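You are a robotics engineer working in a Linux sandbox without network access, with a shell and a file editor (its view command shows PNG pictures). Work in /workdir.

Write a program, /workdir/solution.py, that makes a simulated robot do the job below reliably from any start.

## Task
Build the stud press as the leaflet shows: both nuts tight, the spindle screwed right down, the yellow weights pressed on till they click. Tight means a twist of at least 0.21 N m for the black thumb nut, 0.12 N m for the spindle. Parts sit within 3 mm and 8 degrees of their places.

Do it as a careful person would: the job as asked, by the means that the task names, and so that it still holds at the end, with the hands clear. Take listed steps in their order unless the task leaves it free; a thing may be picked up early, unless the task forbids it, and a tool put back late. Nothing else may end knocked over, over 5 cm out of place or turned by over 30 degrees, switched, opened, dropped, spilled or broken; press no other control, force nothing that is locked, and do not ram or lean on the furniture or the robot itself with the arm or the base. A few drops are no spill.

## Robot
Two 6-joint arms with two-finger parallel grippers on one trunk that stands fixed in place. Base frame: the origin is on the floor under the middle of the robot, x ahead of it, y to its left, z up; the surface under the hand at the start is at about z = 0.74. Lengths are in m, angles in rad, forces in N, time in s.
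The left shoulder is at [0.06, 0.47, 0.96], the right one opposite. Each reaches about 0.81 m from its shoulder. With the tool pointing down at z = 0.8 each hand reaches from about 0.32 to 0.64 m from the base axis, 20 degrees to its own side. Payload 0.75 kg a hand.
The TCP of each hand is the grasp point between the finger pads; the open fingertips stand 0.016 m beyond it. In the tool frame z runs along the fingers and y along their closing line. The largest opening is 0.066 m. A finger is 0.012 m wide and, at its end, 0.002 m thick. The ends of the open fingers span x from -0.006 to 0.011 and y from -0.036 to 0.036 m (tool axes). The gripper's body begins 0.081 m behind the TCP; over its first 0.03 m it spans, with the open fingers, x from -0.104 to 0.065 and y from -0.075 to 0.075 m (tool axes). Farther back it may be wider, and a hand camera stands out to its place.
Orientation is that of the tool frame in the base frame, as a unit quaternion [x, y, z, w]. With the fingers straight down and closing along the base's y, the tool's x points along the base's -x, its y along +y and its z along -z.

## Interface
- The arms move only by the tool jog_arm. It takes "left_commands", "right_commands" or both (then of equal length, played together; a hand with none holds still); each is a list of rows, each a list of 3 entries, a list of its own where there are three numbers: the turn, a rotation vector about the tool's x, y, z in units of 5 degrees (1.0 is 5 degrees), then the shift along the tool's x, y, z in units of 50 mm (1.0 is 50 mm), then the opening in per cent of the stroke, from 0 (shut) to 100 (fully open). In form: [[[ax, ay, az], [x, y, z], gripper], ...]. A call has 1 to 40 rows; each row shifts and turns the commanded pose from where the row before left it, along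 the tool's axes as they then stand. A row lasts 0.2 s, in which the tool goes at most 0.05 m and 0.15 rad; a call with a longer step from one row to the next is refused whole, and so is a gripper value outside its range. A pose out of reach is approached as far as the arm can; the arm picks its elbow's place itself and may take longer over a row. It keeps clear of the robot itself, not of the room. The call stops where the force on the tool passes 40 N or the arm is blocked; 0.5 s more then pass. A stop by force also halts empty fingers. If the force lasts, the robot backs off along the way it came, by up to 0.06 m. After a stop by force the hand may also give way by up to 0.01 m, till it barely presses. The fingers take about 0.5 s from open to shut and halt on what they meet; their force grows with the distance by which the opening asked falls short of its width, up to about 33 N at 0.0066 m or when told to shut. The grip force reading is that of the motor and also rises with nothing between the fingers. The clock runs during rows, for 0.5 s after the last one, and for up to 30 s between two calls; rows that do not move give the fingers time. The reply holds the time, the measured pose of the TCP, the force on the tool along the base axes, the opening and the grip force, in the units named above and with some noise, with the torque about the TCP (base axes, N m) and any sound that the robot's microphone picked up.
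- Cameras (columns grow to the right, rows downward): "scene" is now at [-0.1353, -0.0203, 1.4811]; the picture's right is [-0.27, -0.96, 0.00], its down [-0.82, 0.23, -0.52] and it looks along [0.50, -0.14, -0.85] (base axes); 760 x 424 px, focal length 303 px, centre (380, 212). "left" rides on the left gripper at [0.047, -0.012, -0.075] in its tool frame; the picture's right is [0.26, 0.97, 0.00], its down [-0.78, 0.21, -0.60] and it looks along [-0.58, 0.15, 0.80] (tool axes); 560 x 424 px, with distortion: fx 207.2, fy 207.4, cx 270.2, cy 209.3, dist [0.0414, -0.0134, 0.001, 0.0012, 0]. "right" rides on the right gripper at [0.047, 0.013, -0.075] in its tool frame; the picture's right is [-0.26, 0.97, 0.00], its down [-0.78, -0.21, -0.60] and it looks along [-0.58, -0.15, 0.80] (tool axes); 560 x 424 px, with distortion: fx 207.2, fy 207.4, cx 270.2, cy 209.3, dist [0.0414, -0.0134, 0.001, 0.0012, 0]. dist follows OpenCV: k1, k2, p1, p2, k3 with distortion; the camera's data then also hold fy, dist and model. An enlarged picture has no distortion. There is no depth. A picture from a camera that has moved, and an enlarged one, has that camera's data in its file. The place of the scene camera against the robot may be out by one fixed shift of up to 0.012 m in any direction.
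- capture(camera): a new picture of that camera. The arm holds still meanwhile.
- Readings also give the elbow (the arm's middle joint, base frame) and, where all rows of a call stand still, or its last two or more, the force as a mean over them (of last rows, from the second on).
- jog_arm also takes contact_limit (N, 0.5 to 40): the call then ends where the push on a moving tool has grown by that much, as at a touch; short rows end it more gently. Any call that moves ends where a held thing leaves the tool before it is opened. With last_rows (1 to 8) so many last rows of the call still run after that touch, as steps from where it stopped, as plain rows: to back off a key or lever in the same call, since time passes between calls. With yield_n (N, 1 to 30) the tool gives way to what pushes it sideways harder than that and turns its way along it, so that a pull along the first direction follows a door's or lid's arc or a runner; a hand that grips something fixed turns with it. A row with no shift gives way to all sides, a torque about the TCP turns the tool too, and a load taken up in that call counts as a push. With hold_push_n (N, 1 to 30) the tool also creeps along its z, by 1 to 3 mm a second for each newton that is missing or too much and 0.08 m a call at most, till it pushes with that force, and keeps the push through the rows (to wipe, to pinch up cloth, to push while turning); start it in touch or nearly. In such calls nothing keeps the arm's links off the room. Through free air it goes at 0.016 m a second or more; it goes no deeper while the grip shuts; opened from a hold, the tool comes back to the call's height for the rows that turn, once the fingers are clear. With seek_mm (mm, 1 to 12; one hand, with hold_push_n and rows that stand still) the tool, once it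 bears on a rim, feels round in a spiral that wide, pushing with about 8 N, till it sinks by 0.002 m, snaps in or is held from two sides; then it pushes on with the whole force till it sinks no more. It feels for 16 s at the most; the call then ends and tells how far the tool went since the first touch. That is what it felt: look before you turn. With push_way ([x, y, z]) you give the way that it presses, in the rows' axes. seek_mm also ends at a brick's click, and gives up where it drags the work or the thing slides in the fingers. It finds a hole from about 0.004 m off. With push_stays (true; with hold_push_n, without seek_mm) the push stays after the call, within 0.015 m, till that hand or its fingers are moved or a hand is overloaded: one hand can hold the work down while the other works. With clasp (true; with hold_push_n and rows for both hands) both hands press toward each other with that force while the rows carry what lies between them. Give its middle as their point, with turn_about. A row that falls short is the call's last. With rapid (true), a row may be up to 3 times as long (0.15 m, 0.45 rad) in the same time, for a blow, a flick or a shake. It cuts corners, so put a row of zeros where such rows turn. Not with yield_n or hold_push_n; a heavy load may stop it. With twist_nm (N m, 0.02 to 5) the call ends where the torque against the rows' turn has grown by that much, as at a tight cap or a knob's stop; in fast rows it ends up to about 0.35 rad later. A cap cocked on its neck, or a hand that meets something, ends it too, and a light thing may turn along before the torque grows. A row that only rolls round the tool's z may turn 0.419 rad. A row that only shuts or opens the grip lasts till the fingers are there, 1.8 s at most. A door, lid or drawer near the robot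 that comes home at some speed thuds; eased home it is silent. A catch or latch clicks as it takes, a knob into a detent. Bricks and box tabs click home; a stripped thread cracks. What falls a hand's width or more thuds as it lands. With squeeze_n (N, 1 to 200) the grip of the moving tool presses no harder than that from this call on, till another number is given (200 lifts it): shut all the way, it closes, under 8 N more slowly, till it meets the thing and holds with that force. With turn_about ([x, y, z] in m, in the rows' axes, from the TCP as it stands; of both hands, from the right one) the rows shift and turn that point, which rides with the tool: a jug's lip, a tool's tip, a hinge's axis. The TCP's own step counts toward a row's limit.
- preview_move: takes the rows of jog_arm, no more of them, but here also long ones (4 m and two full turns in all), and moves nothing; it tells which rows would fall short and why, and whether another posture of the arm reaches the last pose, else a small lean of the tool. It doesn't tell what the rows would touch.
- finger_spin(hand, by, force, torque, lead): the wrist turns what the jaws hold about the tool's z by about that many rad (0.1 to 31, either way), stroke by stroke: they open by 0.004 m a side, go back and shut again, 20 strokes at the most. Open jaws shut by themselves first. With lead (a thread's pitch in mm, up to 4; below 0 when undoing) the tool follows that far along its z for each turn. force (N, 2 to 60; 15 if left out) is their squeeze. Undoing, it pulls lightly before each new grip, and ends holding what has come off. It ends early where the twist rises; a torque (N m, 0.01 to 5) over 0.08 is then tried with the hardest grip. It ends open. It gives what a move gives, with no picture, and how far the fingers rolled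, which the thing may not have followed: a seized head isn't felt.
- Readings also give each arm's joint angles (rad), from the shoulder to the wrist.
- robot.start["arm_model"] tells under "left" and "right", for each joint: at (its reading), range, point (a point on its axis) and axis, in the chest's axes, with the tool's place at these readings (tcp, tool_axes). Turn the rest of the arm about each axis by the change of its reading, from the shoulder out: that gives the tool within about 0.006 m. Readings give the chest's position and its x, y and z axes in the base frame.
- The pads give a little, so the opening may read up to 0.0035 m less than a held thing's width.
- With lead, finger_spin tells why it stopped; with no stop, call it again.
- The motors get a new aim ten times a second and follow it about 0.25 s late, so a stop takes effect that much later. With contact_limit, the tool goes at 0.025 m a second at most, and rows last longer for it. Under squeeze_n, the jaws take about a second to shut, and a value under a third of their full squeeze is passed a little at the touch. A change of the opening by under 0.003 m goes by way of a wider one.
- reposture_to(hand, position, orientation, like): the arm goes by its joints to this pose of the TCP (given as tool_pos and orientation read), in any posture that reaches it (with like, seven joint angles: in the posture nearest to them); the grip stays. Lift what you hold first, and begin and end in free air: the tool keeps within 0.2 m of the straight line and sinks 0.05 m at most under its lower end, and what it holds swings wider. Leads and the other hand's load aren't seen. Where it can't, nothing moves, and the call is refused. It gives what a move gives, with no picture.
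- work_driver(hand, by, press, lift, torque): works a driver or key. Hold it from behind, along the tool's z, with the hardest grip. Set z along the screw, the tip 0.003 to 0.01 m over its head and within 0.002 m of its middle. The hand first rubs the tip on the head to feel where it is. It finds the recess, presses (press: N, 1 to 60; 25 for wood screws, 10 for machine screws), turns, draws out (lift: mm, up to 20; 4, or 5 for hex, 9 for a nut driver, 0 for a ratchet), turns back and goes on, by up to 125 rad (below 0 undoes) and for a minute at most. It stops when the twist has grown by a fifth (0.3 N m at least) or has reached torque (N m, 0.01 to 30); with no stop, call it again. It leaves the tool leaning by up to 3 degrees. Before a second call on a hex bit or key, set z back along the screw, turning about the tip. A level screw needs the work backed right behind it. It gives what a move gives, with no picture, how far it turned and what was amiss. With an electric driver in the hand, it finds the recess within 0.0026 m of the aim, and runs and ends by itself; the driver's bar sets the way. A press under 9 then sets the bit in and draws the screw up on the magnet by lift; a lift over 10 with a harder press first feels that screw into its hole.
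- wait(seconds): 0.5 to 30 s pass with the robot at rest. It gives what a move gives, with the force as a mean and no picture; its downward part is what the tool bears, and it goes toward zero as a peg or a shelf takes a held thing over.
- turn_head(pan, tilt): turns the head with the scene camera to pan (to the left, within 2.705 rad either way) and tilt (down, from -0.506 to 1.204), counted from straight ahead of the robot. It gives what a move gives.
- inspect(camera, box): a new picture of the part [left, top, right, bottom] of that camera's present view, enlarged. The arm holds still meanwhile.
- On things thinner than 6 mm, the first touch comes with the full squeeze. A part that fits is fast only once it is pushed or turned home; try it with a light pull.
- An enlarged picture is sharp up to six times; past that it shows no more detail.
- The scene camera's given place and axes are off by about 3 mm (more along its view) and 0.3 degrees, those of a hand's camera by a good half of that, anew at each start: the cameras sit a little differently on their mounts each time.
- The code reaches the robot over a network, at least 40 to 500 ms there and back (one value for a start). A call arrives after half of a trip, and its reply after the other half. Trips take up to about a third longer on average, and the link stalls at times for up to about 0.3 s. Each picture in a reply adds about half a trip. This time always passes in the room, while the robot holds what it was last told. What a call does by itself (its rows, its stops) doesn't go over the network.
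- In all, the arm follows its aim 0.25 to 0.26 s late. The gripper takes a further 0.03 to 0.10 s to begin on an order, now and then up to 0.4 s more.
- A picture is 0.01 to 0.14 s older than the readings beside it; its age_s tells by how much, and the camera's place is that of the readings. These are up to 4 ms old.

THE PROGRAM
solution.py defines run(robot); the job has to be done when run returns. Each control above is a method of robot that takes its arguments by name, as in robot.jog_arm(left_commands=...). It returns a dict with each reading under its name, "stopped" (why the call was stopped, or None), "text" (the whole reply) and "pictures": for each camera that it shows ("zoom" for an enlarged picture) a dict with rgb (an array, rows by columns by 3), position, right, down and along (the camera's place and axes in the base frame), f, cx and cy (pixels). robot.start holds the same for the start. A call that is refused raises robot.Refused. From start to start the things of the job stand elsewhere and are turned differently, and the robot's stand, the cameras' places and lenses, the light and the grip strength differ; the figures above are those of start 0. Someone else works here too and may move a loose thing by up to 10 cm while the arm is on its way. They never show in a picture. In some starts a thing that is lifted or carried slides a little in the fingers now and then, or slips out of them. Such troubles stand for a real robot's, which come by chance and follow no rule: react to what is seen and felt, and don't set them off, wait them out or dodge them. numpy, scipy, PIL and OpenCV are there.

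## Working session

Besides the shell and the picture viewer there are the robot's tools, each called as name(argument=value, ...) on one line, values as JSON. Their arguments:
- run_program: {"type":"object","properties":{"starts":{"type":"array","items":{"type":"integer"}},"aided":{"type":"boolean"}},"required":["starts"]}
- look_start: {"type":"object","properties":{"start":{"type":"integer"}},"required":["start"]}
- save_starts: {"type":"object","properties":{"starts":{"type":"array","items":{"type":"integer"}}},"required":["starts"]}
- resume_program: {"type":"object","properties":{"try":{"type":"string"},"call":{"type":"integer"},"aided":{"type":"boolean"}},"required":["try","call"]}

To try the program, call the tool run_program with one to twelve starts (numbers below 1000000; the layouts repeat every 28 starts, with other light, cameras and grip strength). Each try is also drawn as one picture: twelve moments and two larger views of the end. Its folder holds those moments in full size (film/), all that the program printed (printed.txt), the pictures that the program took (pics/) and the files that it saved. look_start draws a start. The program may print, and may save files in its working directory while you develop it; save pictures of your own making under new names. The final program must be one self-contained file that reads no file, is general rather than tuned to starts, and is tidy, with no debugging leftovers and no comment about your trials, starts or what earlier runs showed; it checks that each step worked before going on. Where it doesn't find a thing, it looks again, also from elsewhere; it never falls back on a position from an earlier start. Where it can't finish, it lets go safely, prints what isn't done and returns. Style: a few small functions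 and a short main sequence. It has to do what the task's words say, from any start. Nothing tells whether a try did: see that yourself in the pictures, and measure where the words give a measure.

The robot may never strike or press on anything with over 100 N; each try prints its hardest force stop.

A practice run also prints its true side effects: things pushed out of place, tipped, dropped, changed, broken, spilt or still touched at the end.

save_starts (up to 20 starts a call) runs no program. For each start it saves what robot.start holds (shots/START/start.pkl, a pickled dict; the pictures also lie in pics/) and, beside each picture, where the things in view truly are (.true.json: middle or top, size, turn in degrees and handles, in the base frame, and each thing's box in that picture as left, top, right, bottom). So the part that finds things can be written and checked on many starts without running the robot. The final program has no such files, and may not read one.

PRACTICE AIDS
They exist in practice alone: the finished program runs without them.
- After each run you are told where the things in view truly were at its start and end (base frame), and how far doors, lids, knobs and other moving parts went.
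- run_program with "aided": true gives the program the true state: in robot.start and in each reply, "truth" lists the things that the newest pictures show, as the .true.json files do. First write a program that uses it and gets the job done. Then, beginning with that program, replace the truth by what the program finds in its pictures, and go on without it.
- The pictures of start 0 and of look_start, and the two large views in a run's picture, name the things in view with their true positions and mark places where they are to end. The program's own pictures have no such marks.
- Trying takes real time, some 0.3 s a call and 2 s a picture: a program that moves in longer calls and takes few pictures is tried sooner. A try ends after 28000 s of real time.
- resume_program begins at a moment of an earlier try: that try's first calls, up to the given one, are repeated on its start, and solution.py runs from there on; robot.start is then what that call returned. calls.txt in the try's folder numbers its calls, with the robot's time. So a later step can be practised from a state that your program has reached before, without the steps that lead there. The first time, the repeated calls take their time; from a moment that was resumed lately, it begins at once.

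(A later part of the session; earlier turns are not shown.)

```bash
cd /workdir; cat src/i_grip.py
```

```text
# ---------------------------------------------------------------- picking up and setting down

PINCH = pose(np.array([3.5, 0, TIP - 3]) * MM)
PINCHES = {  # where the fingers may pinch each part: its width and the height (mm), and what else Hold takes
    "anvil": [(24, 15.5)], "spring": [(26, 33)], "bush": [(20, 10), (26.7, 2.2)], "ram plate": [(37.7, 5.5)], "punch": [(22, 36)],
    "cross bar": [(31.8, 5.5)], "washer": [(22, -0.5), (22, 4)], "nut": [(27.6, 6)], "weight": [(29.8, 7)],
    "fence": [*[(18, 6.5, x, (0, 0, 0), skew) for x in (0, 28, -28) for skew in (0, 20, -20, 40, -40)],
              *[(15.7, 7.8, 0, (a * 90, 0, 0)) for a in SIDES]],
    "spindle": [(21.5, 63), *[(12, height, 0, (0, 0, 90)) for height in (38, 31, 24)],
                *[(7.5, 67.2, a * 26, (b * 90, 0, 0)) for a in SIDES for b in SIDES]]}
HOVER = 0.05
BACK = pose(-EZ * HOVER)
DETOUR, LAST_RESORT = 40, 24
GRAZING = np.sin(33 * DEG)


class Hold:
    """A way to hold a part; grip is the tool's pose in the part's axes.

    The hand is leant by angle and turned by turn (degrees). With a skew it comes in askew, with a cant one finger
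    lower than the other, and the part swings into line as the fingers close. A snug hold, for tight places, opens
    the fingers but little. In a shallow hold the fingertips touch the bench.
    """

    def __init__(self, kind, angle, snug, cant, width, height, x=0, turn=(0, 0, 0), skew=0):
        self.angle, self.snug, self.cant, self.shallow, self.failures = angle, snug, abs(cant), kind == "washer" and height > 0, 0
        self.awkward = (abs(skew) + abs(x) + abs(cant) / DEG) / 10 + 2 * snug + self.shallow * (1 + abs(angle) / (8 * DEG))
        self.width, self.opening = width * MM, (width + (8 if snug else 13) + abs(skew) * 0.9) * MM
        depth = pose(EX * PINCH[0, 3] * (kind in THREADED and not angle) + EZ * 2.5 * MM * np.sin(angle) ** 2)
        rise = 4.3 * MM * np.sin(2 * abs(angle)) + 0.3 * self.opening * np.sin(self.cant)
        spot = pose((x * MM, 0, height * MM), rot(np.array(turn) * DEG)) @ pose(EZ * rise)
        self.grip, self.entry = (spot @ pointing_down((0, 0, 0), yaw, (tilt, 0)) @ turned(EY, angle) @ inverse(PINCH) @ depth
                                 for yaw, tilt in ((0, 0), (skew * DEG, cant)))

    def fits(self, shape):
        """Whether the hand keeps clear of the part itself."""
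        return all(clearance(hand_shape(round(gap / MM)), T, shape, np.eye(4)) > least * MM
                   for gap, T, least in ((self.opening, self.entry, 0.5 if self.snug else 2.5), (self.width, self.grip, -1.5)))


@lru_cache(maxsize=None)
def holds(kind):
    """The holds for a part, the straightest first."""
    found = [Hold(kind, angle, snug, cant * DEG, *pinch) for snug, cant in [(False, 0), *[(True, cant) for cant in (0, 12, -12, 24, -24)]]
             for angle in sorted(np.arange(-19, 20) * 7.5 * DEG, key=abs) for pinch in PINCHES[kind] if not (snug and any(pinch[4:]))]
    return [hold for hold in found if hold.fits(SHAPES[kind])]


def turns(kind, T, free=False, step=15):
    """T, and T turned about the part's axis in the ways that make no difference."""
    return [T @ turned(EZ, angle) for angle in np.arange(0, 360, step if free or kind in ROUND else 180) * DEG]


def approach(cell, arm, thing, hold, limit=np.inf, ignore=()):
    """The cost of taking the thing so, and the tool's pose for it."""
    def cost_of(T, limit):
        penalty = least + (slant(T) / (25 * DEG)) ** 2 + (T[2, 1] / 0.4) ** 2
        return penalty + strain(cell, arm, T, hold.opening, -HOVER * T[:3, 2], [thing, *ignore], limit - penalty, (1 + 4 * hold.snug) * MM)

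    least = hold.awkward + 3 * hold.failures + LAST_RESORT * hold.snug
    step = 5 if hold.snug and reach_of(arm, thing.middle) > 0.66 else 15
    poses = [T @ hold.entry for T in turns(thing.kind, thing.T, step=step)] if least < limit else []
    return easiest([T for T in poses if abs(T[2, 1]) < 0.5 and T[2, 2] < -0.5], cost_of, limit)


def taking(cell, options, limit=np.inf, ignore=()):
    """Of the options (arm, part, hold, further cost), the least cost in all, and its arm, part and hold."""
    cost, found = easiest(options, lambda option, most: option[3] + approach(cell, *option[:3], most - option[3], ignore)[0], limit)
    return cost, found and found[:3]


def hiding(cell, arm, *things):
    return [(other.shape, other.T) for other in cell.besides(*things)] + ([(arm.load.shape, carried(arm))] if arm.load else [])


def align(cell, arm, views):
    """Corrects the press's place on the bench, and the hand's height and lean, by the press's edges; says whether they show."""
    frame = [cell.bed] + [thing for thing in cell.built if thing.kind in FLAT]
    T, quality = refit(Group(frame), cell.bed.T, views, spreads(1.5, 1, 0.4, 1), hiding(cell, arm, *frame))
    if quality > 0.25:
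        cell.relocate(cell.bed, upright(*T[:2, 3], BENCH, heading(T)))
        arm.fix = cell.bed.T @ inverse(T) @ arm.fix
        for view in views:
            view.T = cell.bed.T @ inverse(T) @ view.T
    return quality > 0.25


def on_press(cell, thing):
    spot = carry(inverse(cell.bed.T), thing.middle)
    return thing is not cell.bed and ((cell.bed.shape.low < spot) & (spot < cell.bed.shape.high + EZ)).all()


def measure(cell, arm, thing, spread):
    """Looks at a thing with the hand's camera and corrects its pose; says whether it is there."""
    view = arm.look(cell.bench)
    close = arm.zoom(view, thing.middle, thing.shape.radius + abs(spread[:3]).max())
    if on_press(cell, thing):
        align(cell, arm, [view, close])
    if unit(view.eye - thing.middle)[2] < GRAZING and not spread[2, 2]:
        spread = spread + spreads(0, 1.2)
    T, quality = refit(thing.shape, thing.T, [view, close], spread, hiding(cell, arm, thing))
    share, free = coverage(thing.kind, T, view, cell.besides(thing))
    if quality < (0.43 if share < 0.3 * free - 0.05 else 0.2 if thing.kind in SLENDER else 0.28):
        return False
    cell.relocate(thing, grounded(thing.kind, T, view))
    return True


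def expect(cell, arm, thing, spread):
    thing.doubted = not measure(cell, arm, thing, spread)
    if thing.doubted:
        raise Trouble(f"the {thing.kind} isn't where it was")


def pick(cell, arm, thing, hold):
    """Comes over a thing, looks again on the way down, grips it and lifts it."""
    arm.opening = hold.opening
    for _ in range(3):
        T, planned = approach(cell, arm, thing, hold)[1], thing.T
        if T is None:
            raise Trouble(f"the {thing.kind} can't be taken as planned")
        grip = inverse(thing.T) @ T
        travel(cell, arm, T @ BACK)
        expect(cell, arm, thing, slack(thing.kind, thing.T, 5))
        if norm(difference(thing.T @ grip, T)[:3]) < 5 * MM and norm(difference(thing.T, planned)[3:]) < 8 * DEG:
            break
    arm.settle(thing.T @ grip @ BACK, 3, 8, 3, 2)
    arm.move(thing.T @ grip, stride=0.015, still=1)
    expect(cell, arm, thing, slack(thing.kind, thing.T, 1.5))
    arm.settle(thing.T @ grip, 0.8, 1.5, 1.3, 3 if hold.shallow else 6)
    if hold.shallow:
        arm.push(2)
    arm.grip(0)
    arm.stand(2)
    if not -4.5 * MM < arm.gap - hold.width < (2 + 10 * hold.cant) * MM:
        thing.doubted = True
        hold.failures += 1
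        raise Trouble(f"the fingers missed the {thing.kind}")
    thing.T = thing.T @ grip @ inverse(hold.grip)
    measure(cell, arm, thing, spreads(1.5 + hold.awkward, 0.4, 1.5, 3 * (thing.kind not in ROUND)))
    cell.things.remove(thing)
    arm.load, arm.hold = thing, hold
    arm.load_pose = arm.gripped_pose = inverse(arm.tool) @ thing.T
    arm.withdraw(raised(arm.tool, 0.045), 0.012)


def check_load(cell, arm):
    """Looks at the held part and corrects its pose in the fingers; gives the picture.

    A picture tells little of how far off a slender part is: it is sought where it was gripped, and below.
    """
    thing, view, slender = arm.load, arm.look(cell.bench), arm.load.kind in SLENDER
    T = arm.tool @ (arm.gripped_pose if slender else arm.load_pose)
    views = [view, arm.zoom(view, carry(T, thing.shape.middle), thing.shape.radius)]
    axes, lever = arm.tool[:3, :3].T, T[:3, 3] - carry(arm.tool, PINCH[:3, 3])
    spread = np.column_stack([np.r_[axis * size * MM, 0, 0, 0] for axis, size in zip(axes, (2, 0.3, 2))]
                             + [np.r_[np.cross(axis, lever), axis] * size * DEG for axis, size in zip(axes, (0.7, 4, 0.7))])
    if slender:
        spread = np.column_stack([spread * (0.3, 1, 0.3, 1, 0.3, 1), np.r_[(EZ - axes[1] * axes[1, 2]) * 3.5 * MM, 0, 0, 0]])
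    arm.load_pose = inverse(arm.tool) @ (fit if slender else refit)(thing.shape, T, views, spread)[0]
    return view


def tool_for(arm, T):
    """The tool's pose that puts its load at T."""
    return T @ inverse(arm.load_pose)


def carried(arm):
    return arm.tool @ arm.load_pose


def draw_back(arm, opening):
    arm.grip(opening)
    arm.stand(1)
    arm.withdraw(arm.tool @ BACK, 0.012)


def release(cell, arm):
    thing = arm.load
    thing.T, arm.load = carried(arm), None
    cell.things.append(thing)
    draw_back(arm, arm.gap + 9 * MM)
    return thing


def leave(cell, arm, grip, width, place, rise, ignore, limit):
    """The cost of bringing a part down to a place from rise above it, and of drawing back from it."""
    T, gap = place @ grip, width + 8 * MM
    cost = strain(cell, arm, T, gap, EZ * rise, ignore, limit)
    return cost if T[2, 2] < -0.99 or cost >= limit else max(cost, strain(cell, arm, T, gap, -HOVER * T[:3, 2], ignore, limit))


def reach_of(arm, points):
    return np.linalg.norm((points - arm.points[1])[..., :2], axis=-1)


def ways_to_lie(kind, grip):
    """The poses on z = 0 in which a part may be left: upright, or tipped over with the fingers closing level."""
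    roll = {"spindle": 0, "fence": 90}.get(kind, -np.arctan2(grip[1, 1], grip[0, 1]) / DEG)
    return [resting(kind)] * (kind != "spindle") + [resting(kind, 107 if kind == "bush" else 90, roll + half) for half in (0, 180)]


def free_spot(cell, arm, thing, grip, width, takers, keep_out, limit=np.inf):
    """The cost of the best place at which to leave a part that is held so, and that place.

    If it may be, the place is clear of the things keep_out, and one of the takers (arm, hold, cost) can take the part there.
    """
    spots, others = np.mgrid[0.24:0.62:0.02, -0.46:0.55:0.02, BENCH:1].reshape(3, -1).T, cell.besides(thing)

    def near(other):
        return other.shape.distances(carry(inverse(other.T), spots + EZ * 4 * MM)) < 0.03

    spots = spots[(inset(cell.table, spots) > 0.04) & ~np.any([near(other) for other in others], 0)]
    costs = (np.linalg.norm(spots - thing.middle, axis=1) / 0.4 + sum(near(other) for other in keep_out)
             + sum(((reach_of(user, spots) - 0.4) / 0.15) ** 2 for user in {arm, *[taker[0] for taker in takers[:1]]}))

    righters = [(arm, hold, DETOUR / 2) for hold in holds(thing.kind) if takers and thing.kind not in SLENDER
                and 35 * DEG < abs(hold.angle) < 50 * DEG and abs(hold.grip[2, 1]) < 0.1 and not hold.awkward]

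    def cost_of(option, limit):
        cost, place = option
        cost += (lean(place) > 1) * (3 if thing.kind in SLENDER else 25) + (slant(place @ grip) / (35 * DEG)) ** 2
        if cost >= limit or arm.stretch(place @ grip) > 0.985 or inset(cell.table, carry(place, thing.shape.corners)).min() < 0.012:
            return np.inf
        room = min(clearance(thing.shape, place, other.shape, other.T) for other in others)
        if room < 0.01:
            return np.inf
        cost += (FAR - room) / 0.005 + 8 * sum(clearance(thing.shape, place, other.shape, other.T) < 0.02 for other in keep_out)
        cost += leave(cell, arm, grip, width, place, HOVER, [thing], limit - cost)
        options = [(taker, Thing(thing.kind, place), hold, further)
                   for taker, hold, further in [*takers, *righters * int(lean(place) > 1)] if cost < limit]
        return cost + (min(DETOUR, taking(cell, options, min(DETOUR, limit - cost), [thing])[0]) if options else 0)

    cost, found = easiest([(costs[k], upright(*spots[k], yaw) @ rest) for k in peaks(100 - costs, spots, 0.025, 100)
                           for rest in ways_to_lie(thing.kind, grip) for yaw in np.arange(0, 360, 30) * DEG], cost_of, limit)
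    return cost, found and found[1]


def set_down(cell, arm, takers=(), keep_out=()):
    """Leaves the load on a free spot of the bench."""
    check_load(cell, arm)
    thing = arm.load
    thing.T = carried(arm)
    place = free_spot(cell, arm, thing, inverse(arm.load_pose), arm.hold.width, takers, keep_out)[1]
    if place is None:
        raise Trouble(f"there is no free spot for the {thing.kind}")
    travel(cell, arm, tool_for(arm, raised(place, 0.03)))
    check_load(cell, arm)
    arm.move(tool_for(arm, raised(place, 0.005)), stride=0.01, still=1)
    arm.settle(tool_for(arm, raised(place, 0.003)), 3, 1.5, 1, 3)
    arm.move(raised(arm.tool, place[2, 3] - carried(arm)[2, 3] - 1 * MM), still=1, free=False)
    release(cell, arm)
    thing.T = pose(np.r_[thing.T[:2, 3], place[2, 3]], place[:3, :3])
    expect(cell, arm, thing, slack(thing.kind, thing.T, 4))


def lying_on(cell, things):
    """The loose parts that rest on any of these things."""
    return [other for other in cell.loose if any(
        thing.kind in FLAT and other.middle[2] > thing.middle[2] + 8 * MM
        and clearance(other.shape, other.T, thing.shape, thing.T) < 2 * MM for thing in things)]


def handiest(cell, things, ignore=()):
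    """The least cost of taking one of these parts, and the arm, the part and the hold for it."""
    def left_lying(thing, hold):
        return 8 * (thing.kind != "spindle" and 62 * DEG < abs(hold.angle) > lean(thing.T) - 30 * DEG)

    return taking(cell, [(arm, thing, hold, left_lying(thing, hold))
                         for thing in things for hold in holds(thing.kind) for arm in cell.arms], ignore=ignore)


def with_foresight(cell, first, takers, keep_out):
    """The arm, part and hold first; or, if they lead to no good place for the part, others that do."""
    thing = first[1]

    def cost_of(option, limit):
        arm, _, hold = option
        cost = approach(cell, *option, limit)[0]
        return cost + (cost < limit and free_spot(cell, arm, thing, hold.grip, hold.width, takers, keep_out, limit - cost)[0])

    cost = cost_of(first, np.inf)
    if cost < approach(cell, *first)[0] + 20:
        return first
    others = [taking(cell, [(arm, thing, hold, 0) for hold in holds(thing.kind) if abs(hold.angle - angle * DEG) < 8 * DEG])[1]
              for angle in (45, -45, 25, -25, 0, 135, -135) for arm in cell.arms]
    return easiest(filter(None, others), cost_of, cost - 3)[1] or first


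def in_the_way(cell, things):
    """The loose parts that keep a hand from taking one of these, and the room that the hand needs."""
    found = handiest(cell, things, cell.loose)[1]
    if not found:
        raise Trouble(f"neither hand can take the {things[0].kind}")
    T, hand = approach(cell, *found, ignore=cell.loose)[1], hand_shape(round(found[2].opening / MM))
    room = [Thing("obstacle", U, hand) for U in (T, T @ BACK)]
    return [other for other in cell.loose if other is not found[1]
            and min(clearance(hand, part.T, other.shape, other.T) for part in room) < 8 * MM], room


def shift(cell, things, takers=(), keep_out=()):
    """Moves the handiest of these parts to a better spot on the bench, or first a part that is in its way."""
    if lying_on(cell, things):
        things, takers = lying_on(cell, things), ()
    cost, found = handiest(cell, things)
    if cost > CRAMPED:
        blocking, room = in_the_way(cell, things)
        other = handiest(cell, blocking)[1]
        if other:
            found, takers, keep_out = other, (), [*keep_out, *room]
    if not found:
        raise Trouble(f"neither hand can take the {things[0].kind}")
    arm, thing, hold = with_foresight(cell, found, takers, keep_out)
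    pick(cell, arm, thing, hold)
    set_down(cell, arm, takers, keep_out)
```

```bash
cd /workdir; cat src/h_cell.py
```

```text
# ---------------------------------------------------------------- the robot at its bench

SEARCH_ORDER = ["bed", "block", 70 * MM, "cross bar", "ram plate", "rest", "spring", "weight", "fence", 36 * MM,
                "anvil", "nut", "bush", "washer", "spindle", "punch", 14 * MM]
SURE, FAIR, LIKELY = 0.36, 0.29, 0.22


class Cell:
    """The arms, the bench, and all that is known to stand on it."""

    def __init__(self, robot):
        self.robot, self.arms = robot, [Arm(robot, "left"), Arm(robot, "right")]
        self.things, self.phantoms, self.strangers, self.fixtures = [], [], [], [Thing("obstacle", np.eye(4), PLINTH)]
        self.wide = self.scene = self.bench = self.table = None
        self.begun = False

    def all(self, kind):
        return [thing for thing in self.things if thing.kind == kind]

    def the(self, kind):
        if not self.all(kind):
            raise Trouble(f"no {kind} is to be seen")
        return self.all(kind)[0]

    def lacks(self, kind):
        return kind in SHAPES and len(self.all(kind)) < 1 + (kind in TWICE)

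    def besides(self, *things):
        return [thing for thing in self.things if thing not in things]

    def other(self, arm):
        return self.arms[arm is self.arms[0]]

    @property
    def bed(self):
        return self.the("bed")

    @property
    def built(self):
        return [thing for thing in self.things if thing.fitted]

    @property
    def loose(self):
        return [thing for thing in self.things if thing.kind in PINCHES and not thing.fitted]

    def find(self, kind, views, known):
        return find(kind, views, known, self.table, self.begun, self.strangers)

    def relocate(self, thing, T):
        """Corrects a thing's pose; the bed takes all that is on it along."""
        change = T @ inverse(thing.T)
        for moved in [thing] + self.built * (thing.kind == "bed"):
            moved.T = change @ moved.T


def parking(arm):
    return pointing_down((0.24, arm.side * 0.47, 1.10))


def learn_bench(cell):
    """Maps the bench and calibrates cameras and arms against each other."""
    for arm in cell.arms:
        arm.move(parking(arm), stride=0.045)
    cell.robot.turn_head(pan=0, tilt=0.9)
    cell.wide = View(cell.robot.capture(camera="scene")["pictures"]["scene"])
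    bench, shots = BenchMap(scene_picture(cell.robot, cell.wide)), []
    for arm in cell.arms:
        tones = []
        for T in calibration_poses(arm):
            arm.move(T, stride=0.045, still=2)
            view = arm.snap()
            found = bench.locate(view, [45, 12, 5])
            if found:
                shots.append((arm, arm.q, *found))
                tones.append(view.bench_tone)
        arm.move(parking(arm), stride=0.045)
        if len(tones) < 3:
            raise Trouble(f"the {arm.name} hand's camera doesn't make out the bench")
        arm.bench_tone = np.median(tones, 0)
    calibrate(cell.arms, cell.wide, shots)
    cell.table = find_table(cell.wide)
    cell.fixtures.append(cell.table)


def follow_bed(cell):
    """Finds the half-built press again, should it have been moved."""
    others = cell.besides(cell.bed, *cell.built)
    views, hiding = [cell.scene], [(thing.shape, thing.T) for thing in others]
    T, quality = refit(Group([cell.bed, *cell.built]), cell.bed.T, views, spreads(5, 0, 0, 3), hiding)
    sure, U = find("bed", views, others, cell.table)
    if sure > LIKELY:
        U = min(lookalikes("bed", U), key=lambda V: norm(difference(V, T)))
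        T, quality = max((T, quality), fit(Group([cell.bed, *cell.built]), U, views, spreads(8, 0, 0, 4), hiding), key=lambda found: found[1])
    if quality > LIKELY and norm(difference(T, cell.bed.T)[:3]) > 2 * MM:
        cell.relocate(cell.bed, T)


def recheck(cell, thing):
    """Forgets a thing that isn't where it was. One that only the scene camera still sees there was something else."""
    others = cell.besides(thing)
    sure, T = judged(thing.kind, thing.T, [cell.scene], others, 5)
    share, free = coverage(thing.kind, thing.T, cell.scene, others)
    moved = share < 0.4 * free - 0.1 or sure > SURE and norm(carry(T, thing.shape.middle) - thing.middle) > 4 * MM
    if moved or thing.doubted:
        cell.things.remove(thing)
        cell.phantoms += [thing] * (not moved and thing.kind != "bed")


def viewpoints(cell, hints):
    """Arms and their poses for a look at the hinted places, and then at the whole bench."""
    nearest = [min(cell.arms, key=lambda arm: reach_of(arm, hint)) for hint in hints]
    spots = [(arm, np.maximum(hint, -0.46) + EZ * 0.13, np.arctan2(*(hint - arm.points[1])[1::-1])) for arm, hint in zip(nearest, hints)]
    spots += [(arm, (x, arm.side * y, BENCH + 0.17), -arm.side * yaw)
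              for x, yaw in ((0.53, 2.75), (0.5, 0), (0.36, 0)) for arm in cell.arms for y in (0.44, 0.17)]
    for arm, position, yaw in spots:
        poses = [arm.drawn_in(raised(pointing_down(position, yaw), height)) for height in (0, 0.04, 0.08)]
        yield from [(arm, T) for T in poses if strain(cell, arm, T, STROKE, EZ * MM) < 5][:1]


def look_round(cell, kind, known, hints):
    """Seeks with the hands' cameras a part that the scene camera doesn't show well."""
    sightings = [(FAIR, None)]
    for arm, T in viewpoints(cell, hints):
        arm.opening = STROKE
        travel(cell, arm, T)
        view = arm.look(cell.bench)
        sure, T = cell.find(kind, [view], known)
        if sure > LIKELY:
            close = arm.zoom(view, carry(T, SHAPES[kind].middle), SHAPES[kind].radius + 0.02)
            sure, T = cell.find(kind, [view, close, cell.scene], known)
        if sure > SURE:
            return T
        sightings.append((sure, T))
    return best(sightings, 1)[0][1]


def seek(cell, kind):
    """The pose of one more thing of this kind, or None. Once work has begun, a hand's camera has to see how it lies."""
    phantoms = [thing for thing in cell.phantoms if thing.kind == kind]
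    known = [thing for thing in cell.things if thing.kind in SHAPES or thing.shape.radius > 0.1]
    sure, T = cell.find(kind, [cell.scene], (known if cell.begun else cell.things) + phantoms)
    likely = ([T] if sure > LIKELY else []) + [thing.T for thing in phantoms]
    hints = [carry(T, SHAPES[kind].middle) for T in likely[::1 if sure > 0.45 else -1]]
    if kind in PINCHES and (cell.begun or sure <= SURE):
        found = look_round(cell, kind, known, hints)
        if found is not None:
            return found
        cell.phantoms = [thing for thing in cell.phantoms if thing not in phantoms]
    return likely[0] if likely else None


def survey(cell):
    """Checks what is known against a new scene picture, and seeks the parts that are missing."""
    for arm in cell.arms:
        park(cell, arm)
    cell.scene = scene_picture(cell.robot, cell.wide)
    cell.bench = BenchMap(cell.scene)
    cell.things = cell.besides(*cell.all("obstacle"))
    if cell.built:
        follow_bed(cell)
    for thing in cell.besides(*cell.built, *cell.all("bed") * bool(cell.built)):
        recheck(cell, thing)
    for kind in SEARCH_ORDER:
        if kind not in SHAPES:
            cell.things += find_clutter(cell.scene, cell.things, cell.table, kind)
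        while cell.lacks(kind):
            T = seek(cell, kind)
            if T is None:
                break
            thing = Thing(kind, T)
            cell.things = [other for other in cell.things if other.kind in SHAPES or other.shape.radius > 0.1
                           or other.shape.distance(thing.middle[None]) > 0] + [thing]
    if not cell.begun:
        cell.begun, cell.strangers = True, [thing for thing in cell.all("obstacle") if thing.middle[1] < -0.3]


# ---------------------------------------------------------------- moving among things

CRAMPED = 30
MARGINS = np.array([0.1, 0.012, 0, 0.1, 0.05, 0.08])


def gaps(cell, arm, q, gap, ignore=(), loaded=False):
    """For each thing, how near the arm comes to it."""
    bodies = arm.bodies(q, gap)[:2 + loaded]
    return np.array([min(clearance(shape, T, thing.shape, thing.T) for shape, T in bodies)
                     for thing in cell.besides(*ignore) + cell.fixtures])


def route(arm, end, height):
    """Joint readings for going up to a height, across, and down to the readings end."""
    legs, q = [], arm.q
    for foot in (arm.q, end):
        T = arm.tool_at(foot)
        T = arm.drawn_in(raised(T, height - T[2, 3])) if height > T[2, 3] + 1e-4 else T
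        top = arm.joints_passing(T, foot)
        legs.append(arm.line(arm.tool_at(top), q, 0.035, top))
        q = top
    return legs + [arm.line(arm.tool_at(end), q, 0.025, end)]


def fly(cell, arm, goal):
    """Takes the tool to the pose goal on the lowest clear route."""
    end, lowest = arm.posture(goal), max(arm.tool[2, 3], goal[2, 3])
    if end is None:
        raise Trouble(f"the {arm.name} hand can't reach there")
    for height in np.r_[lowest, np.arange(lowest + 0.025, BENCH + 0.33, 0.025)]:
        up, across, down = route(arm, end, height)
        if all(gaps(cell, arm, q, max(arm.opening, arm.gap), loaded=True).min() > 16 * MM for q in across[-2::-1]):
            break
    if not arm.follow(up + up[-1:] * (len(up) > 1) + across + across[-1:] * (len(down) > 1) + down, still=1):
        raise Trouble(f"the {arm.name} arm was {arm.reply['stopped']}")


def parked(arm):
    return norm(difference(parking(arm), arm.tool)) < 0.1


def park(cell, arm):
    if not parked(arm):
        fly(cell, arm, parking(arm))


def travel(cell, arm, goal):
    park(cell, cell.other(arm))
    fly(cell, arm, goal)


def strain(cell, arm, T, gap, way, ignore=(), limit=np.inf, overlap=1 * MM):
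    """How awkward it is to hold the tool at T and to draw it back by the shift way; infinite if it can't be done."""
    back = pose(T[:3, 3] + way, T[:3, :3])
    stretch = max(arm.stretch(T), arm.stretch(back), 0.94)
    cost = ((stretch - 0.94) / 0.03) ** 2 + 0.2 * (1 + T[0, 0]) + (max(slant(T) - 47 * DEG, 0) / (6 * DEG)) ** 2
    q = arm.posture(T) if slant(T) < 68 * DEG and stretch < 0.985 and cost < limit else None
    drawn = None if q is None else arm.joints_for(back, q)
    if drawn is None or (arm.spare(np.array([q, drawn])) < MARGINS).any():
        return np.inf
    cost += (q[5] / 3.5) ** 4 + (max(abs(q[5]) - 2.7, 0) / 0.15) ** 2 + (max(0.7 - q[4], 0) / 0.3) ** 2
    cost += (max(q[1] - 1.14, 0) / 0.025) ** 2 + (max(0.27 - drawn[4], 0) / 0.06) ** 2
    for part in (0, 0.5, 1):
        room = gaps(cell, arm, arm.joints_passing(pose(T[:3, 3] + way * part, T[:3, :3]), q), gap, ignore)
        cost += np.sum(np.maximum(11 * MM - room, 0) ** 2) / (6 * MM) ** 2 / (1 + 3 * part) + CRAMPED * (room.min() < 2.5 * MM)
        cost += max(-room.min() - 1 * MM, 0) / (0.1 * MM)
        if room.min() < -overlap or cost > limit:
            return np.inf
    return cost


def easiest(options, cost_of, limit=np.inf):
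    """The least cost under the limit, and its option; cost_of is told the cost to beat."""
    found = np.inf, None
    for option in options:
        cost = cost_of(option, limit)
        if cost < limit:
            found, limit = (cost, option), cost - 0.05
    return found
```

```bash
cd /workdir; cat src/m_main.py src/k_fit.py; cat dev/lg.sh dev/pl.py
```

```text
# ---------------------------------------------------------------- the job

def free_hand(cell, arm):
    """Sets down what the hand holds, or else opens it and draws it back."""
    arm.stand()
    if arm.load:
        set_down(cell, arm)
    elif not parked(arm):
        draw_back(arm, min(max(arm.opening, arm.gap + 12 * MM, 0.03), STROKE))


def let_go(cell, arm):
    """Lowers a load for which no spot was found until it touches something, and lets it go."""
    if arm.load:
        bottom = carry(carried(arm), arm.load.shape.corners)[:, 2].min()
        arm.move(raised(arm.tool, BENCH - bottom), free=False, contact_limit=8)
        release(cell, arm)


def clear_hands(cell):
    """Leaves both hands empty and clear of the work."""
    for action, arm in itertools.product((free_hand, let_go, park), cell.arms):
        try:
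            action(cell, arm)
        except Exception as trouble:
            print(f"The {arm.name} hand is in trouble: {trouble}")


def persist(cell, action, *arguments):
    """Does an action; where it goes wrong, clears the hands, looks at the bench anew and tries again."""
    for attempt in range(10):
        try:
            if attempt:
                clear_hands(cell)
            if attempt and cell.table:
                survey(cell)
            action(cell, *arguments)
            return True
        except Exception as trouble:
            print(f"That didn't work: {trouble}")
    return False


def do_step(cell, step):
    if not cell.built:
        draw_bed_near(cell)
    for stray in [thing for thing in cell.loose if on_press(cell, thing) and thing.kind != step.kind]:
        shift(cell, [stray])
    if not step.part(cell):
        put_on(cell, step)
    if step.kind in THREADED:
        screw_down(cell, step.part(cell))


def run(robot):
    cell, steps = Cell(robot), list(STEPS)
    if persist(cell, learn_bench) and persist(cell, survey):
        while steps and persist(cell, do_step, steps[0]):
            steps.pop(0)
    clear_hands(cell)
    print("Not done: " + ", ".join(step.kind for step in steps) if steps else "The press is built.")


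# ---------------------------------------------------------------- fitting the parts

class Step:
    """A part's seat on its base and, over that seat (mm), the rims to pass, its thread's start and its free drop."""

    def __init__(self, kind, base, seat, gates, thread=0, drop=0):
        self.kind, self.base, self.seat = kind, base, pose(np.array(seat) * MM)
        self.gates, self.thread, self.drop = np.array(gates) * MM, thread * MM, drop * MM

    def place(self, cell):
        return cell.the(self.base).T @ self.seat

    def part(self, cell):
        return next((thing for thing in cell.built if thing.fitted is self), None)


def on_posts(kind, height, gates, **more):
    return [Step(kind, "bed", (side * POST, 0, height), gates, **more) for side in SIDES]


STEPS = [Step("anvil", "bed", (0, 0, 10.5), [11]),
         Step("fence", "bed", (0, PIN_ROW, DECK), [12], drop=3),
         *on_posts("spring", DECK, [132.5, 99.5], drop=28),
         *on_posts("bush", 66.5, [87.5, 54.5], drop=3),
         Step("ram plate", "bed", (0, 0, 71), [83, 50, 12.5], drop=5),
         Step("punch", "ram plate", (0, 0, -18), [30], drop=12),
         Step("cross bar", "bed", (0, 0, SHOULDER), [33]),
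         *on_posts("washer", 135, [19], drop=8),
         *on_posts("nut", 139.5, [14.5], thread=7.7),
         Step("spindle", "cross bar", (0, 0, -16), [32], thread=28),
         *[Step("weight", "spindle", (side * ARM_PIN, 0, 71), [11.5]) for side in SIDES]]
ABOVE = 0.012
PECKS = np.vstack([np.outer([-1.5, -4, -6.5], EZ), ring(1.6, 5)[[0, 2, 4, 1, 3]] - 6.5 * EZ]) * MM
WIDE = {"ram plate", "cross bar"}
OFFSETS = [  # where a hole is felt for, in mm along and across the finger pads
    [(0, 0), (0, 0), (0.7, 0), (-0.7, 0)], [(0, 0.8), (0, -0.8), (1.6, 0), (-1.6, 0)], [(2.6, 0), (-2.6, 0), (0, 1.4), (0, -1.4)]]


def leaving(cell, arm, thing, grip, width, step, limit=np.inf):
    """The cost of fitting a part that is held so, and how it is then turned and how far it drops."""
    place = step.place(cell)

    def cost_of(option, limit):
        turn, drop = option
        penalty = drop / 0.012 + 6 * (step.kind == "spindle" and abs(turn[1, 0]) > 0.1)
        height = step.thread + drop
        return penalty + leave(cell, arm, grip, width, raised(place @ turn, height), step.gates[0] + ABOVE - height, [thing], limit - penalty)

    drops = np.linspace(0, step.drop, 1 + min(4, int(step.drop / (2 * MM))))
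    ways = sorted(turns(step.kind, np.eye(4), step.kind == "spindle"), key=lambda turn: abs(turn[1, 0]) > 0.1)
    return easiest([(turn, drop) for drop in drops for turn in ways], cost_of, limit)


def takers(cell, step, thing):
    """The arms and holds that can fit the step's part, with the cost of that, the easiest first."""
    found = [(arm, hold, leaving(cell, arm, thing, hold.grip, hold.width, step)[0])
             for hold in holds(step.kind) if abs(hold.angle) < 55 * DEG and hold.awkward < 2 for arm in cell.arms]
    return sorted([taker for taker in found if taker[2] < np.inf], key=lambda taker: taker[2])


def fetch(cell, step):
    """Gets the step's part into a hand that can fit it, by way of other spots on the bench if need be."""
    for margin in (12, 20, 40, 80, 80, 80):
        loose = [thing for thing in cell.all(step.kind) if not thing.fitted]
        loose = [thing for thing in loose if on_press(cell, thing)] or loose
        if not loose:
            raise Trouble(f"no {step.kind} is to be seen")
        able = takers(cell, step, loose[0])
        if not able:
            raise Trouble(f"neither hand can bring the {step.kind} to its place")
        found = taking(cell, [(arm, thing, hold, cost) for arm, hold, cost in able for thing in loose], able[0][2] + margin)[1]
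        if found and not lying_on(cell, [found[1]]):
            pick(cell, *found)
            return found[0]
        shift(cell, loose, able)
    raise Trouble(f"the {step.kind} can't be brought into a good grip")


def sight(cell, arm, step):
    """Looks at the load and at what it goes onto, and corrects the poses of both."""
    view = check_load(cell, arm)
    wide = step.kind in WIDE
    close = arm.zoom(view, carry(step.place(cell), EZ * step.gates[0] + EX * POST * MM * wide * np.sign(step.place(cell)[:3, 0] @ -arm.tool[:3, 0])), 0.02)
    if not align(cell, arm, [view, close]):
        cell.bed.doubted = True
        raise Trouble("the bed isn't where it was")
    if step.base != "bed":
        base = cell.the(step.base)
        seat = upright(*base.fitted.place(cell)[:3, 3], heading(base.T))
        T, quality = fit(base.shape, seat, [view, close], spreads(1.2, 0.4, 0, 2), hiding(cell, arm, base))
        base.T = T if quality > 0.25 else base.T


def height_over(arm, place):
    return carried(arm)[2, 3] - place[2, 3]


def peck(arm, place, gate):
    """Lines the load up just over a rim and lowers it lightly, with a wiggle if it goes half in; says whether it went past."""
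    if abs(height_over(arm, place) - gate) > 8 * MM:
        arm.move(tool_for(arm, raised(place, gate + 4 * MM)), stride=0.008, still=1)
    arm.settle(tool_for(arm, raised(place, gate + 2 * MM)), 0.5, 1.2, 1)
    for aim in PECKS:
        if aim[:2].any() and height_over(arm, place) > gate - 1.3 * MM:
            break
        arm.nudge(tool_for(arm, pose(aim) @ raised(place, gate)), spreads(0.8, 1, 2, 2).diagonal(), free=False)
        if height_over(arm, place) < gate - 2.8 * MM:
            return True
    return False


def pass_gate(cell, arm, step, turn, gate, offsets):
    """Tries to get the load past a rim, aiming off by each of the offsets in turn. A slender part's tip is less sure."""
    for along, across in np.array(offsets) * (2 if step.kind in SLENDER else 1, 1):
        place, closing = step.place(cell) @ turn, arm.tool[:3, 1] * (MM, MM, 0)
        if height_over(arm, place) < gate - 2.8 * MM or peck(arm, pose(along * np.cross(closing, EZ) + across * closing) @ place, gate):
            return True
        arm.move(tool_for(arm, raised(place, gate + 5 * MM)), free=False)
        check_load(cell, arm) if step.kind in WIDE else sight(cell, arm, step)
    return False


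def come_over(cell, arm, step):
    """Brings the load over its place; gives its turn there and the height at which it is to be let go.

    A wide load hides the posts, and is first held to one side of them.
    """
    for _ in range(3):
        held = arm.load_pose
        found = leaving(cell, arm, arm.load, inverse(held), arm.hold.width, step)[1]
        if not found:
            raise Trouble(f"the {step.kind} sits badly in the fingers")
        over = tool_for(arm, raised(step.place(cell) @ found[0], step.gates[0] + ABOVE))
        asides = [arm.drawn_in(raised(over @ pose(EY * side * 0.035), 0.01)) for side in (arm.side, -arm.side)]
        travel(cell, arm, max(asides, key=lambda T: abs(difference(T, over)[:3] @ over[:3, 1]).round(2)) if step.kind in WIDE else over)
        sight(cell, arm, step)
        if (abs(difference(arm.load_pose, held)) < spreads(5, 5, 5, 5).diagonal()).all():
            break
    if step.kind in WIDE:
        arm.move(tool_for(arm, raised(step.place(cell) @ found[0], step.gates[0] + ABOVE)), stride=0.015, still=1)
    return found[0], step.thread + found[1]


def push_home(arm, step, place, height):
    """Lowers the load to a height over its place, pushing as need be; a weight must be heard to snap on."""
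    arm.move(tool_for(arm, raised(place, height - 3 * MM * (height <= step.thread))), stride=0.008, still=2, free=False)
    for force, margin in ((3, 2.2), (6, 3), (10, 4), (None, 5)):
        if arm.snapped if step.kind == "weight" else height_over(arm, place) < height + margin * MM:
            return
        if not force:
            raise Trouble(f"the {step.kind} doesn't go home")
        arm.push(force)


def install(cell, step):
    """Fetches the step's part, lowers it onto its seat or thread, lets go and measures where it is."""
    arm = fetch(cell, step)
    arm.snapped = False
    for offsets in OFFSETS:
        turn, height = come_over(cell, arm, step)
        if all(pass_gate(cell, arm, step, turn, gate, offsets) for gate in step.gates):
            break
    else:
        arm.hold.failures += 1
        raise Trouble(f"the {step.kind} doesn't go on")
    push_home(arm, step, step.place(cell) @ turn, height)
    thing = release(cell, arm)
    thing.T = raised(step.place(cell) @ turn, step.thread)
    if not measure(cell, arm, thing, spreads(0.8, 3, 1.5, 2 * (thing.kind not in ROUND))) and step.kind != "weight":
        thing.doubted = True
        raise Trouble(f"the {step.kind} isn't to be seen in its place")
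    return thing


def seated(cell, step, thing):
    x, y, z = difference(thing.T, step.place(cell))[:3]
    return np.hypot(x, y) < 3 * MM and -7 * MM < z < step.thread + 5.5 * MM and lean(thing.T) < 7.5 * DEG


def put_on(cell, step):
    """Gets the step's part onto its seat or thread, unless it sits there already."""
    there = [thing for thing in cell.loose if thing.kind == step.kind != "weight" and seated(cell, step, thing)]
    thing = there[0] if there else install(cell, step)
    if not seated(cell, step, thing):
        thing.doubted = True
        raise Trouble(f"the {step.kind} doesn't sit right")
    place = step.place(cell)
    thing.T, thing.fitted = upright(*thing.T[:2, 3], np.clip(thing.T[2, 3], place[2, 3], place[2, 3] + step.thread), heading(thing.T)), step
#!/bin/bash
# lg.sh run first last : log lines
awk -v a=$2 -v b=$3 '{n=substr($0,2,4)+0} n>=a&&n<=b' /workdir/runs/$1/log.txt | sed 's/\[ */[/g; s/  */ /g' | cut -c1-${W:-150}
"""pl.py run first last : the arm's calls"""
import pickle,sys,numpy as np
np.set_printoptions(precision=1,suppress=True,linewidth=190)
for p in pickle.load(open(f'/workdir/runs/{sys.argv[1]}/plays.pkl','rb')):
    if int(sys.argv[2])<=p['call']<=int(sys.argv[3]):
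        T=p['tool']; print(p['call'],'%.0f'%p['clock'],p['arm'][0],'n',p['n'],T[:3,3]*1000,'z',np.round(T[:3,2]*57.3,1)[:2],'F',p['F'],'T',np.round(p['T']*100).astype(int),'gap %.1f/%.0f g%.0f'%(p['gap']*1000,p['opening']*1000,p['grip']),p['o'] or '', '' if p['ok'] else p['said'][:110])
```

```bash
cd /workdir; W=160 dev/lg.sh 039_start53 340 400 | head -60; python3 dev/pl.py 039_start53 355 385; ls runs/039_start53 | head -30; ls runs/039_start53/film
```

```text
[340 556] measure bush [510.1 -132.9 740. ] lean 0.0 d [-0.3 -0.1 0. ] [0. 0. 0.] q 0.46
[345 561] measure bush [510.7 -132.6 739.9] lean 0.8 d [0.6 0.3 -0.1] [-0.5 -0.7 0. ] q 0.47
[349 568] check_load bush [296.4 -76.9 905.6] lean 0.5 d [-0. 0. -0.1] [-0.2 -0.2 0. ] q 0.52
[350 568] align bed [310.8 -19. 740.4] lean 0.2 d [-0. 0.5 0.4] [0.1 -0.1 -0.2] q 0.55
[356 575] peck 87.5 True [-1. -1.1 84.5] [-0.5 0.8 0. ] F [-1.4 -2.7 -0.5] T [30. 40. -10.] gap 18.6 
[364 584] peck 54.5 True [-0.2 -0.4 48.7] [-0.5 0.8 -0. ] F [-1. -3.6 0.6] T [-60. -10. 0.] gap 18.6 
[365 586] home 0.0 [0.4 0.4 -0. ] [-0. 0. 0.2] F [-1. -1.8 7.1] T [-170. 60. -20.] gap 18.6 False
[370 590] align bed [310.5 -19.2 740.7] lean 0.3 d [-0.3 -0.2 0.7] [0.2 -0.2 -0.1] q 0.53
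[370 590] measure bush [297.8 -75.2 806.9] lean 0.5 d [0.1 0.2 0.4] [-0. -0.5 -0. ] q 0.55
[370 590] DONE step4:bush cpu 111 real 791
[370 590] > do_step step5:bush
[370 590] > shift [bush@[659, 62, 740]] [[L hold-7~0w20 0.7234] [L hold7~0w20 0.7366] [R hold-7~0w20 0.782]]
[370 590] > pick L bush@[659, 62, 740] hold-52~3w20
[374 633] measure bush [708.6 77.1 739.3] lean 0.0 d [49.4 15.1 -0.7] [0. 0. 0.] q 0.47
[374 633] TROUBLE pick Trouble("the bush can't be taken as planned")
[374 633] > clear_hands
[380 646] > survey
[387 646] follow_bed bed [310.8 -19.9 740. ] lean 0.0 d [0.2 -0.7 0. ] [0. 0. 0.] q 0.54
[387 646] find bed 0.36 (array([310.3, -20. , 740. ]), 0)
[387 646] bed bed@[311, -19, 740] 77 lacks [] clutter 10
[387 646] > do_step step5:bush
[387 646] > shift [bush@[709, 77, 739]] [[L hold-7~0w20 0.7234] [L hold7~0w20 0.7366] [R hold-7~0w20 0.782]]
[387 646] TROUBLE shift Trouble('neither hand can take the bush')
[387 646] > clear_hands
[389 676] > survey
[396 676] follow_bed bed [310.8 -19.9 740. ] lean 0.0 d [0.2 -0.7 0. ] [0. 0. 0.] q 0.54
[396 676] find bed 0.36 (array([310.3, -20. , 740. ]), 0)
[396 676] bed bed@[311, -19, 740] 77 lacks [] clutter 10
[396 676] > do_step step5:bush
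[396 676] > shift [bush@[709, 77, 739]] [[L hold-7~0w20 0.7234] [L hold7~0w20 0.7366] [R hold-7~0w20 0.782]]
[396 676] TROUBLE shift Trouble('neither hand can take the bush')
[396 676] > clear_hands
[398 708] > survey
355 574 r n 1 [298.7 -75.8 920.2] z [5.5 0.8] F [-0.4 -2.5 -1.5] T [ 6  0 -5] gap 18.6/0 g33  
356 575 r n 1 [298.  -76.4 917.2] z [5.2 0.4] F [-1.4 -2.7 -0.5] T [ 3  4 -1] gap 18.6/0 g33  
357 577 r n 5 [299.8 -75.3 891.9] z [6.  1.2] F [ 0.9 -0.4  0.9] T [-2  7  1] gap 18.6/0 g33  
358 578 r n 1 [298.5 -75.  889.9] z [5.5 1.1] F [-0.3 -2.  -0.9] T [-5 -4 -3] gap 18.6/0 g33  
359 579 r n 1 [299.5 -74.8 889.7] z [5.9 1.2] F [-0.3 -1.   0.3] T [-4  3  1] gap 18.6/0 g33  
360 580 r n 1 [298.3 -77.6 889.9] z [5.5 0.4] F [-1.  -1.6 -1.8] T [ 2 -1 -3] gap 18.6/0 g33  
361 581 r n 1 [298.2 -75.3 889.7] z [5.4 1. ] F [ 0.6  0.6 -2. ] T [-5  0 -3] gap 18.6/0 g33  
362 582 r n 1 [298.3 -75.9 888.6] z [5.3 0.7] F [-1.2 -2.5  0.4] T [4 3 5] gap 18.6/0 g33  
363 582 r n 1 [298.8 -75.9 885.1] z [5.3 0.6] F [-1.5 -2.8  1.1] T [-5  1  3] gap 18.6/0 g33  
364 584 r n 1 [298.7 -75.7 881.4] z [5.2 0.4] F [-1.  -3.6  0.6] T [-6 -1  0] gap 18.6/0 g33  
365 586 r n 9 [299.1 -75.1 832.7] z [5.9 0.9] F [-1.  -1.8  7.1] T [-17   6  -2] gap 18.6/0 g33  
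366 587 r n 1 [299.3 -75.1 830.7] z [6.1 1.1] F [ 0.  -1.4  1.7] T [ 3 -1  0] gap 27.2/28 g0  
367 588 r n 1 [299.2 -75.1 830.5] z [6.1 1.1] F [ 0.  -0.1  0.3] T [3 2 2] gap 27.2/28 g0  
368 590 r n 5 [294.6 -75.2 883.1] z [6.4 1.3] F [ 0.2  0.6 -2.3] T [ 2 -4 -3] gap 27.2/28 g0  
371 626 r n 22 [ 233.5 -469.7 1104.6] z [1.3 0.1] F [2.2 0.4 1.8] T [-2 -4 -2] gap 27.2/28 g0  
372 633 l n 32 [612.1  76.  785.4] z [ 44.2 -10.9] F [-4.2  1.9  2.2] T [ 0  1 10] gap 27.7/28 g0  
375 635 l n 1 [612.4  76.  785.6] z [ 44.3 -10.9] F [-3.1  3.2  2.5] T [ 0 -1  8] gap 27.7/28 g0  
376 636 l n 1 [613.2  75.1 786.3] z [ 44.4 -11.1] F [-3.8  2.1  1.4] T [ 8 -1  0] gap 39.4/40 g0  
377 637 l n 1 [613.2  75.  786.4] z [ 44.4 -11.1] F [-3.   2.7  2.2] T [ 3 -2  3] gap 39.4/40 g0  
378 639 l n 5 [574.7  85.3 812.5] z [ 44.2 -10.9] F [ 3.7 -4.  -2.2] T [-1  3 -4] gap 39.4/40 g0  
379 640 r n 1 [ 232.8 -469.9 1103.8] z [1.2 0.1] F [1.4 1.2 1.6] T [-1 -1 -7] gap 27.2/28 g0  
380 646 l n 28 [ 234.9  471.  1101.8] z [1.6 0.1] F [ 1.6 -0.8  1.5] T [ 2 -6  1] gap 39.4/40 g0  
calls.txt
film
film.png
log.txt
pics
plays.pkl
printed.txt
s0044_survey.pkl
s0068_survey.pkl
s0157_survey.pkl
s0374_trouble.pkl
s0387_survey.pkl
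s0387_trouble.pkl
s0396_survey.pkl
s0396_trouble.pkl
s0405_survey.pkl
s0405_trouble.pkl
s0414_survey.pkl
s0414_trouble.pkl
s0423_survey.pkl
s0423_trouble.pkl
s0432_survey.pkl
s0432_trouble.pkl
s0441_end.pkl
s0441_survey.pkl
s0441_trouble.pkl
solution.py
v0047_measure_bed.pkl
v0071_measure_nut.pkl
v0076_measure_nut.pkl
00_0s.png
01_21s.png
02_54s.png
03_79s.png
04_144s.png
05_203s.png
06_255s.png
07_319s.png
08_416s.png
09_495s.png
10_626s.png
11_836s.png
```

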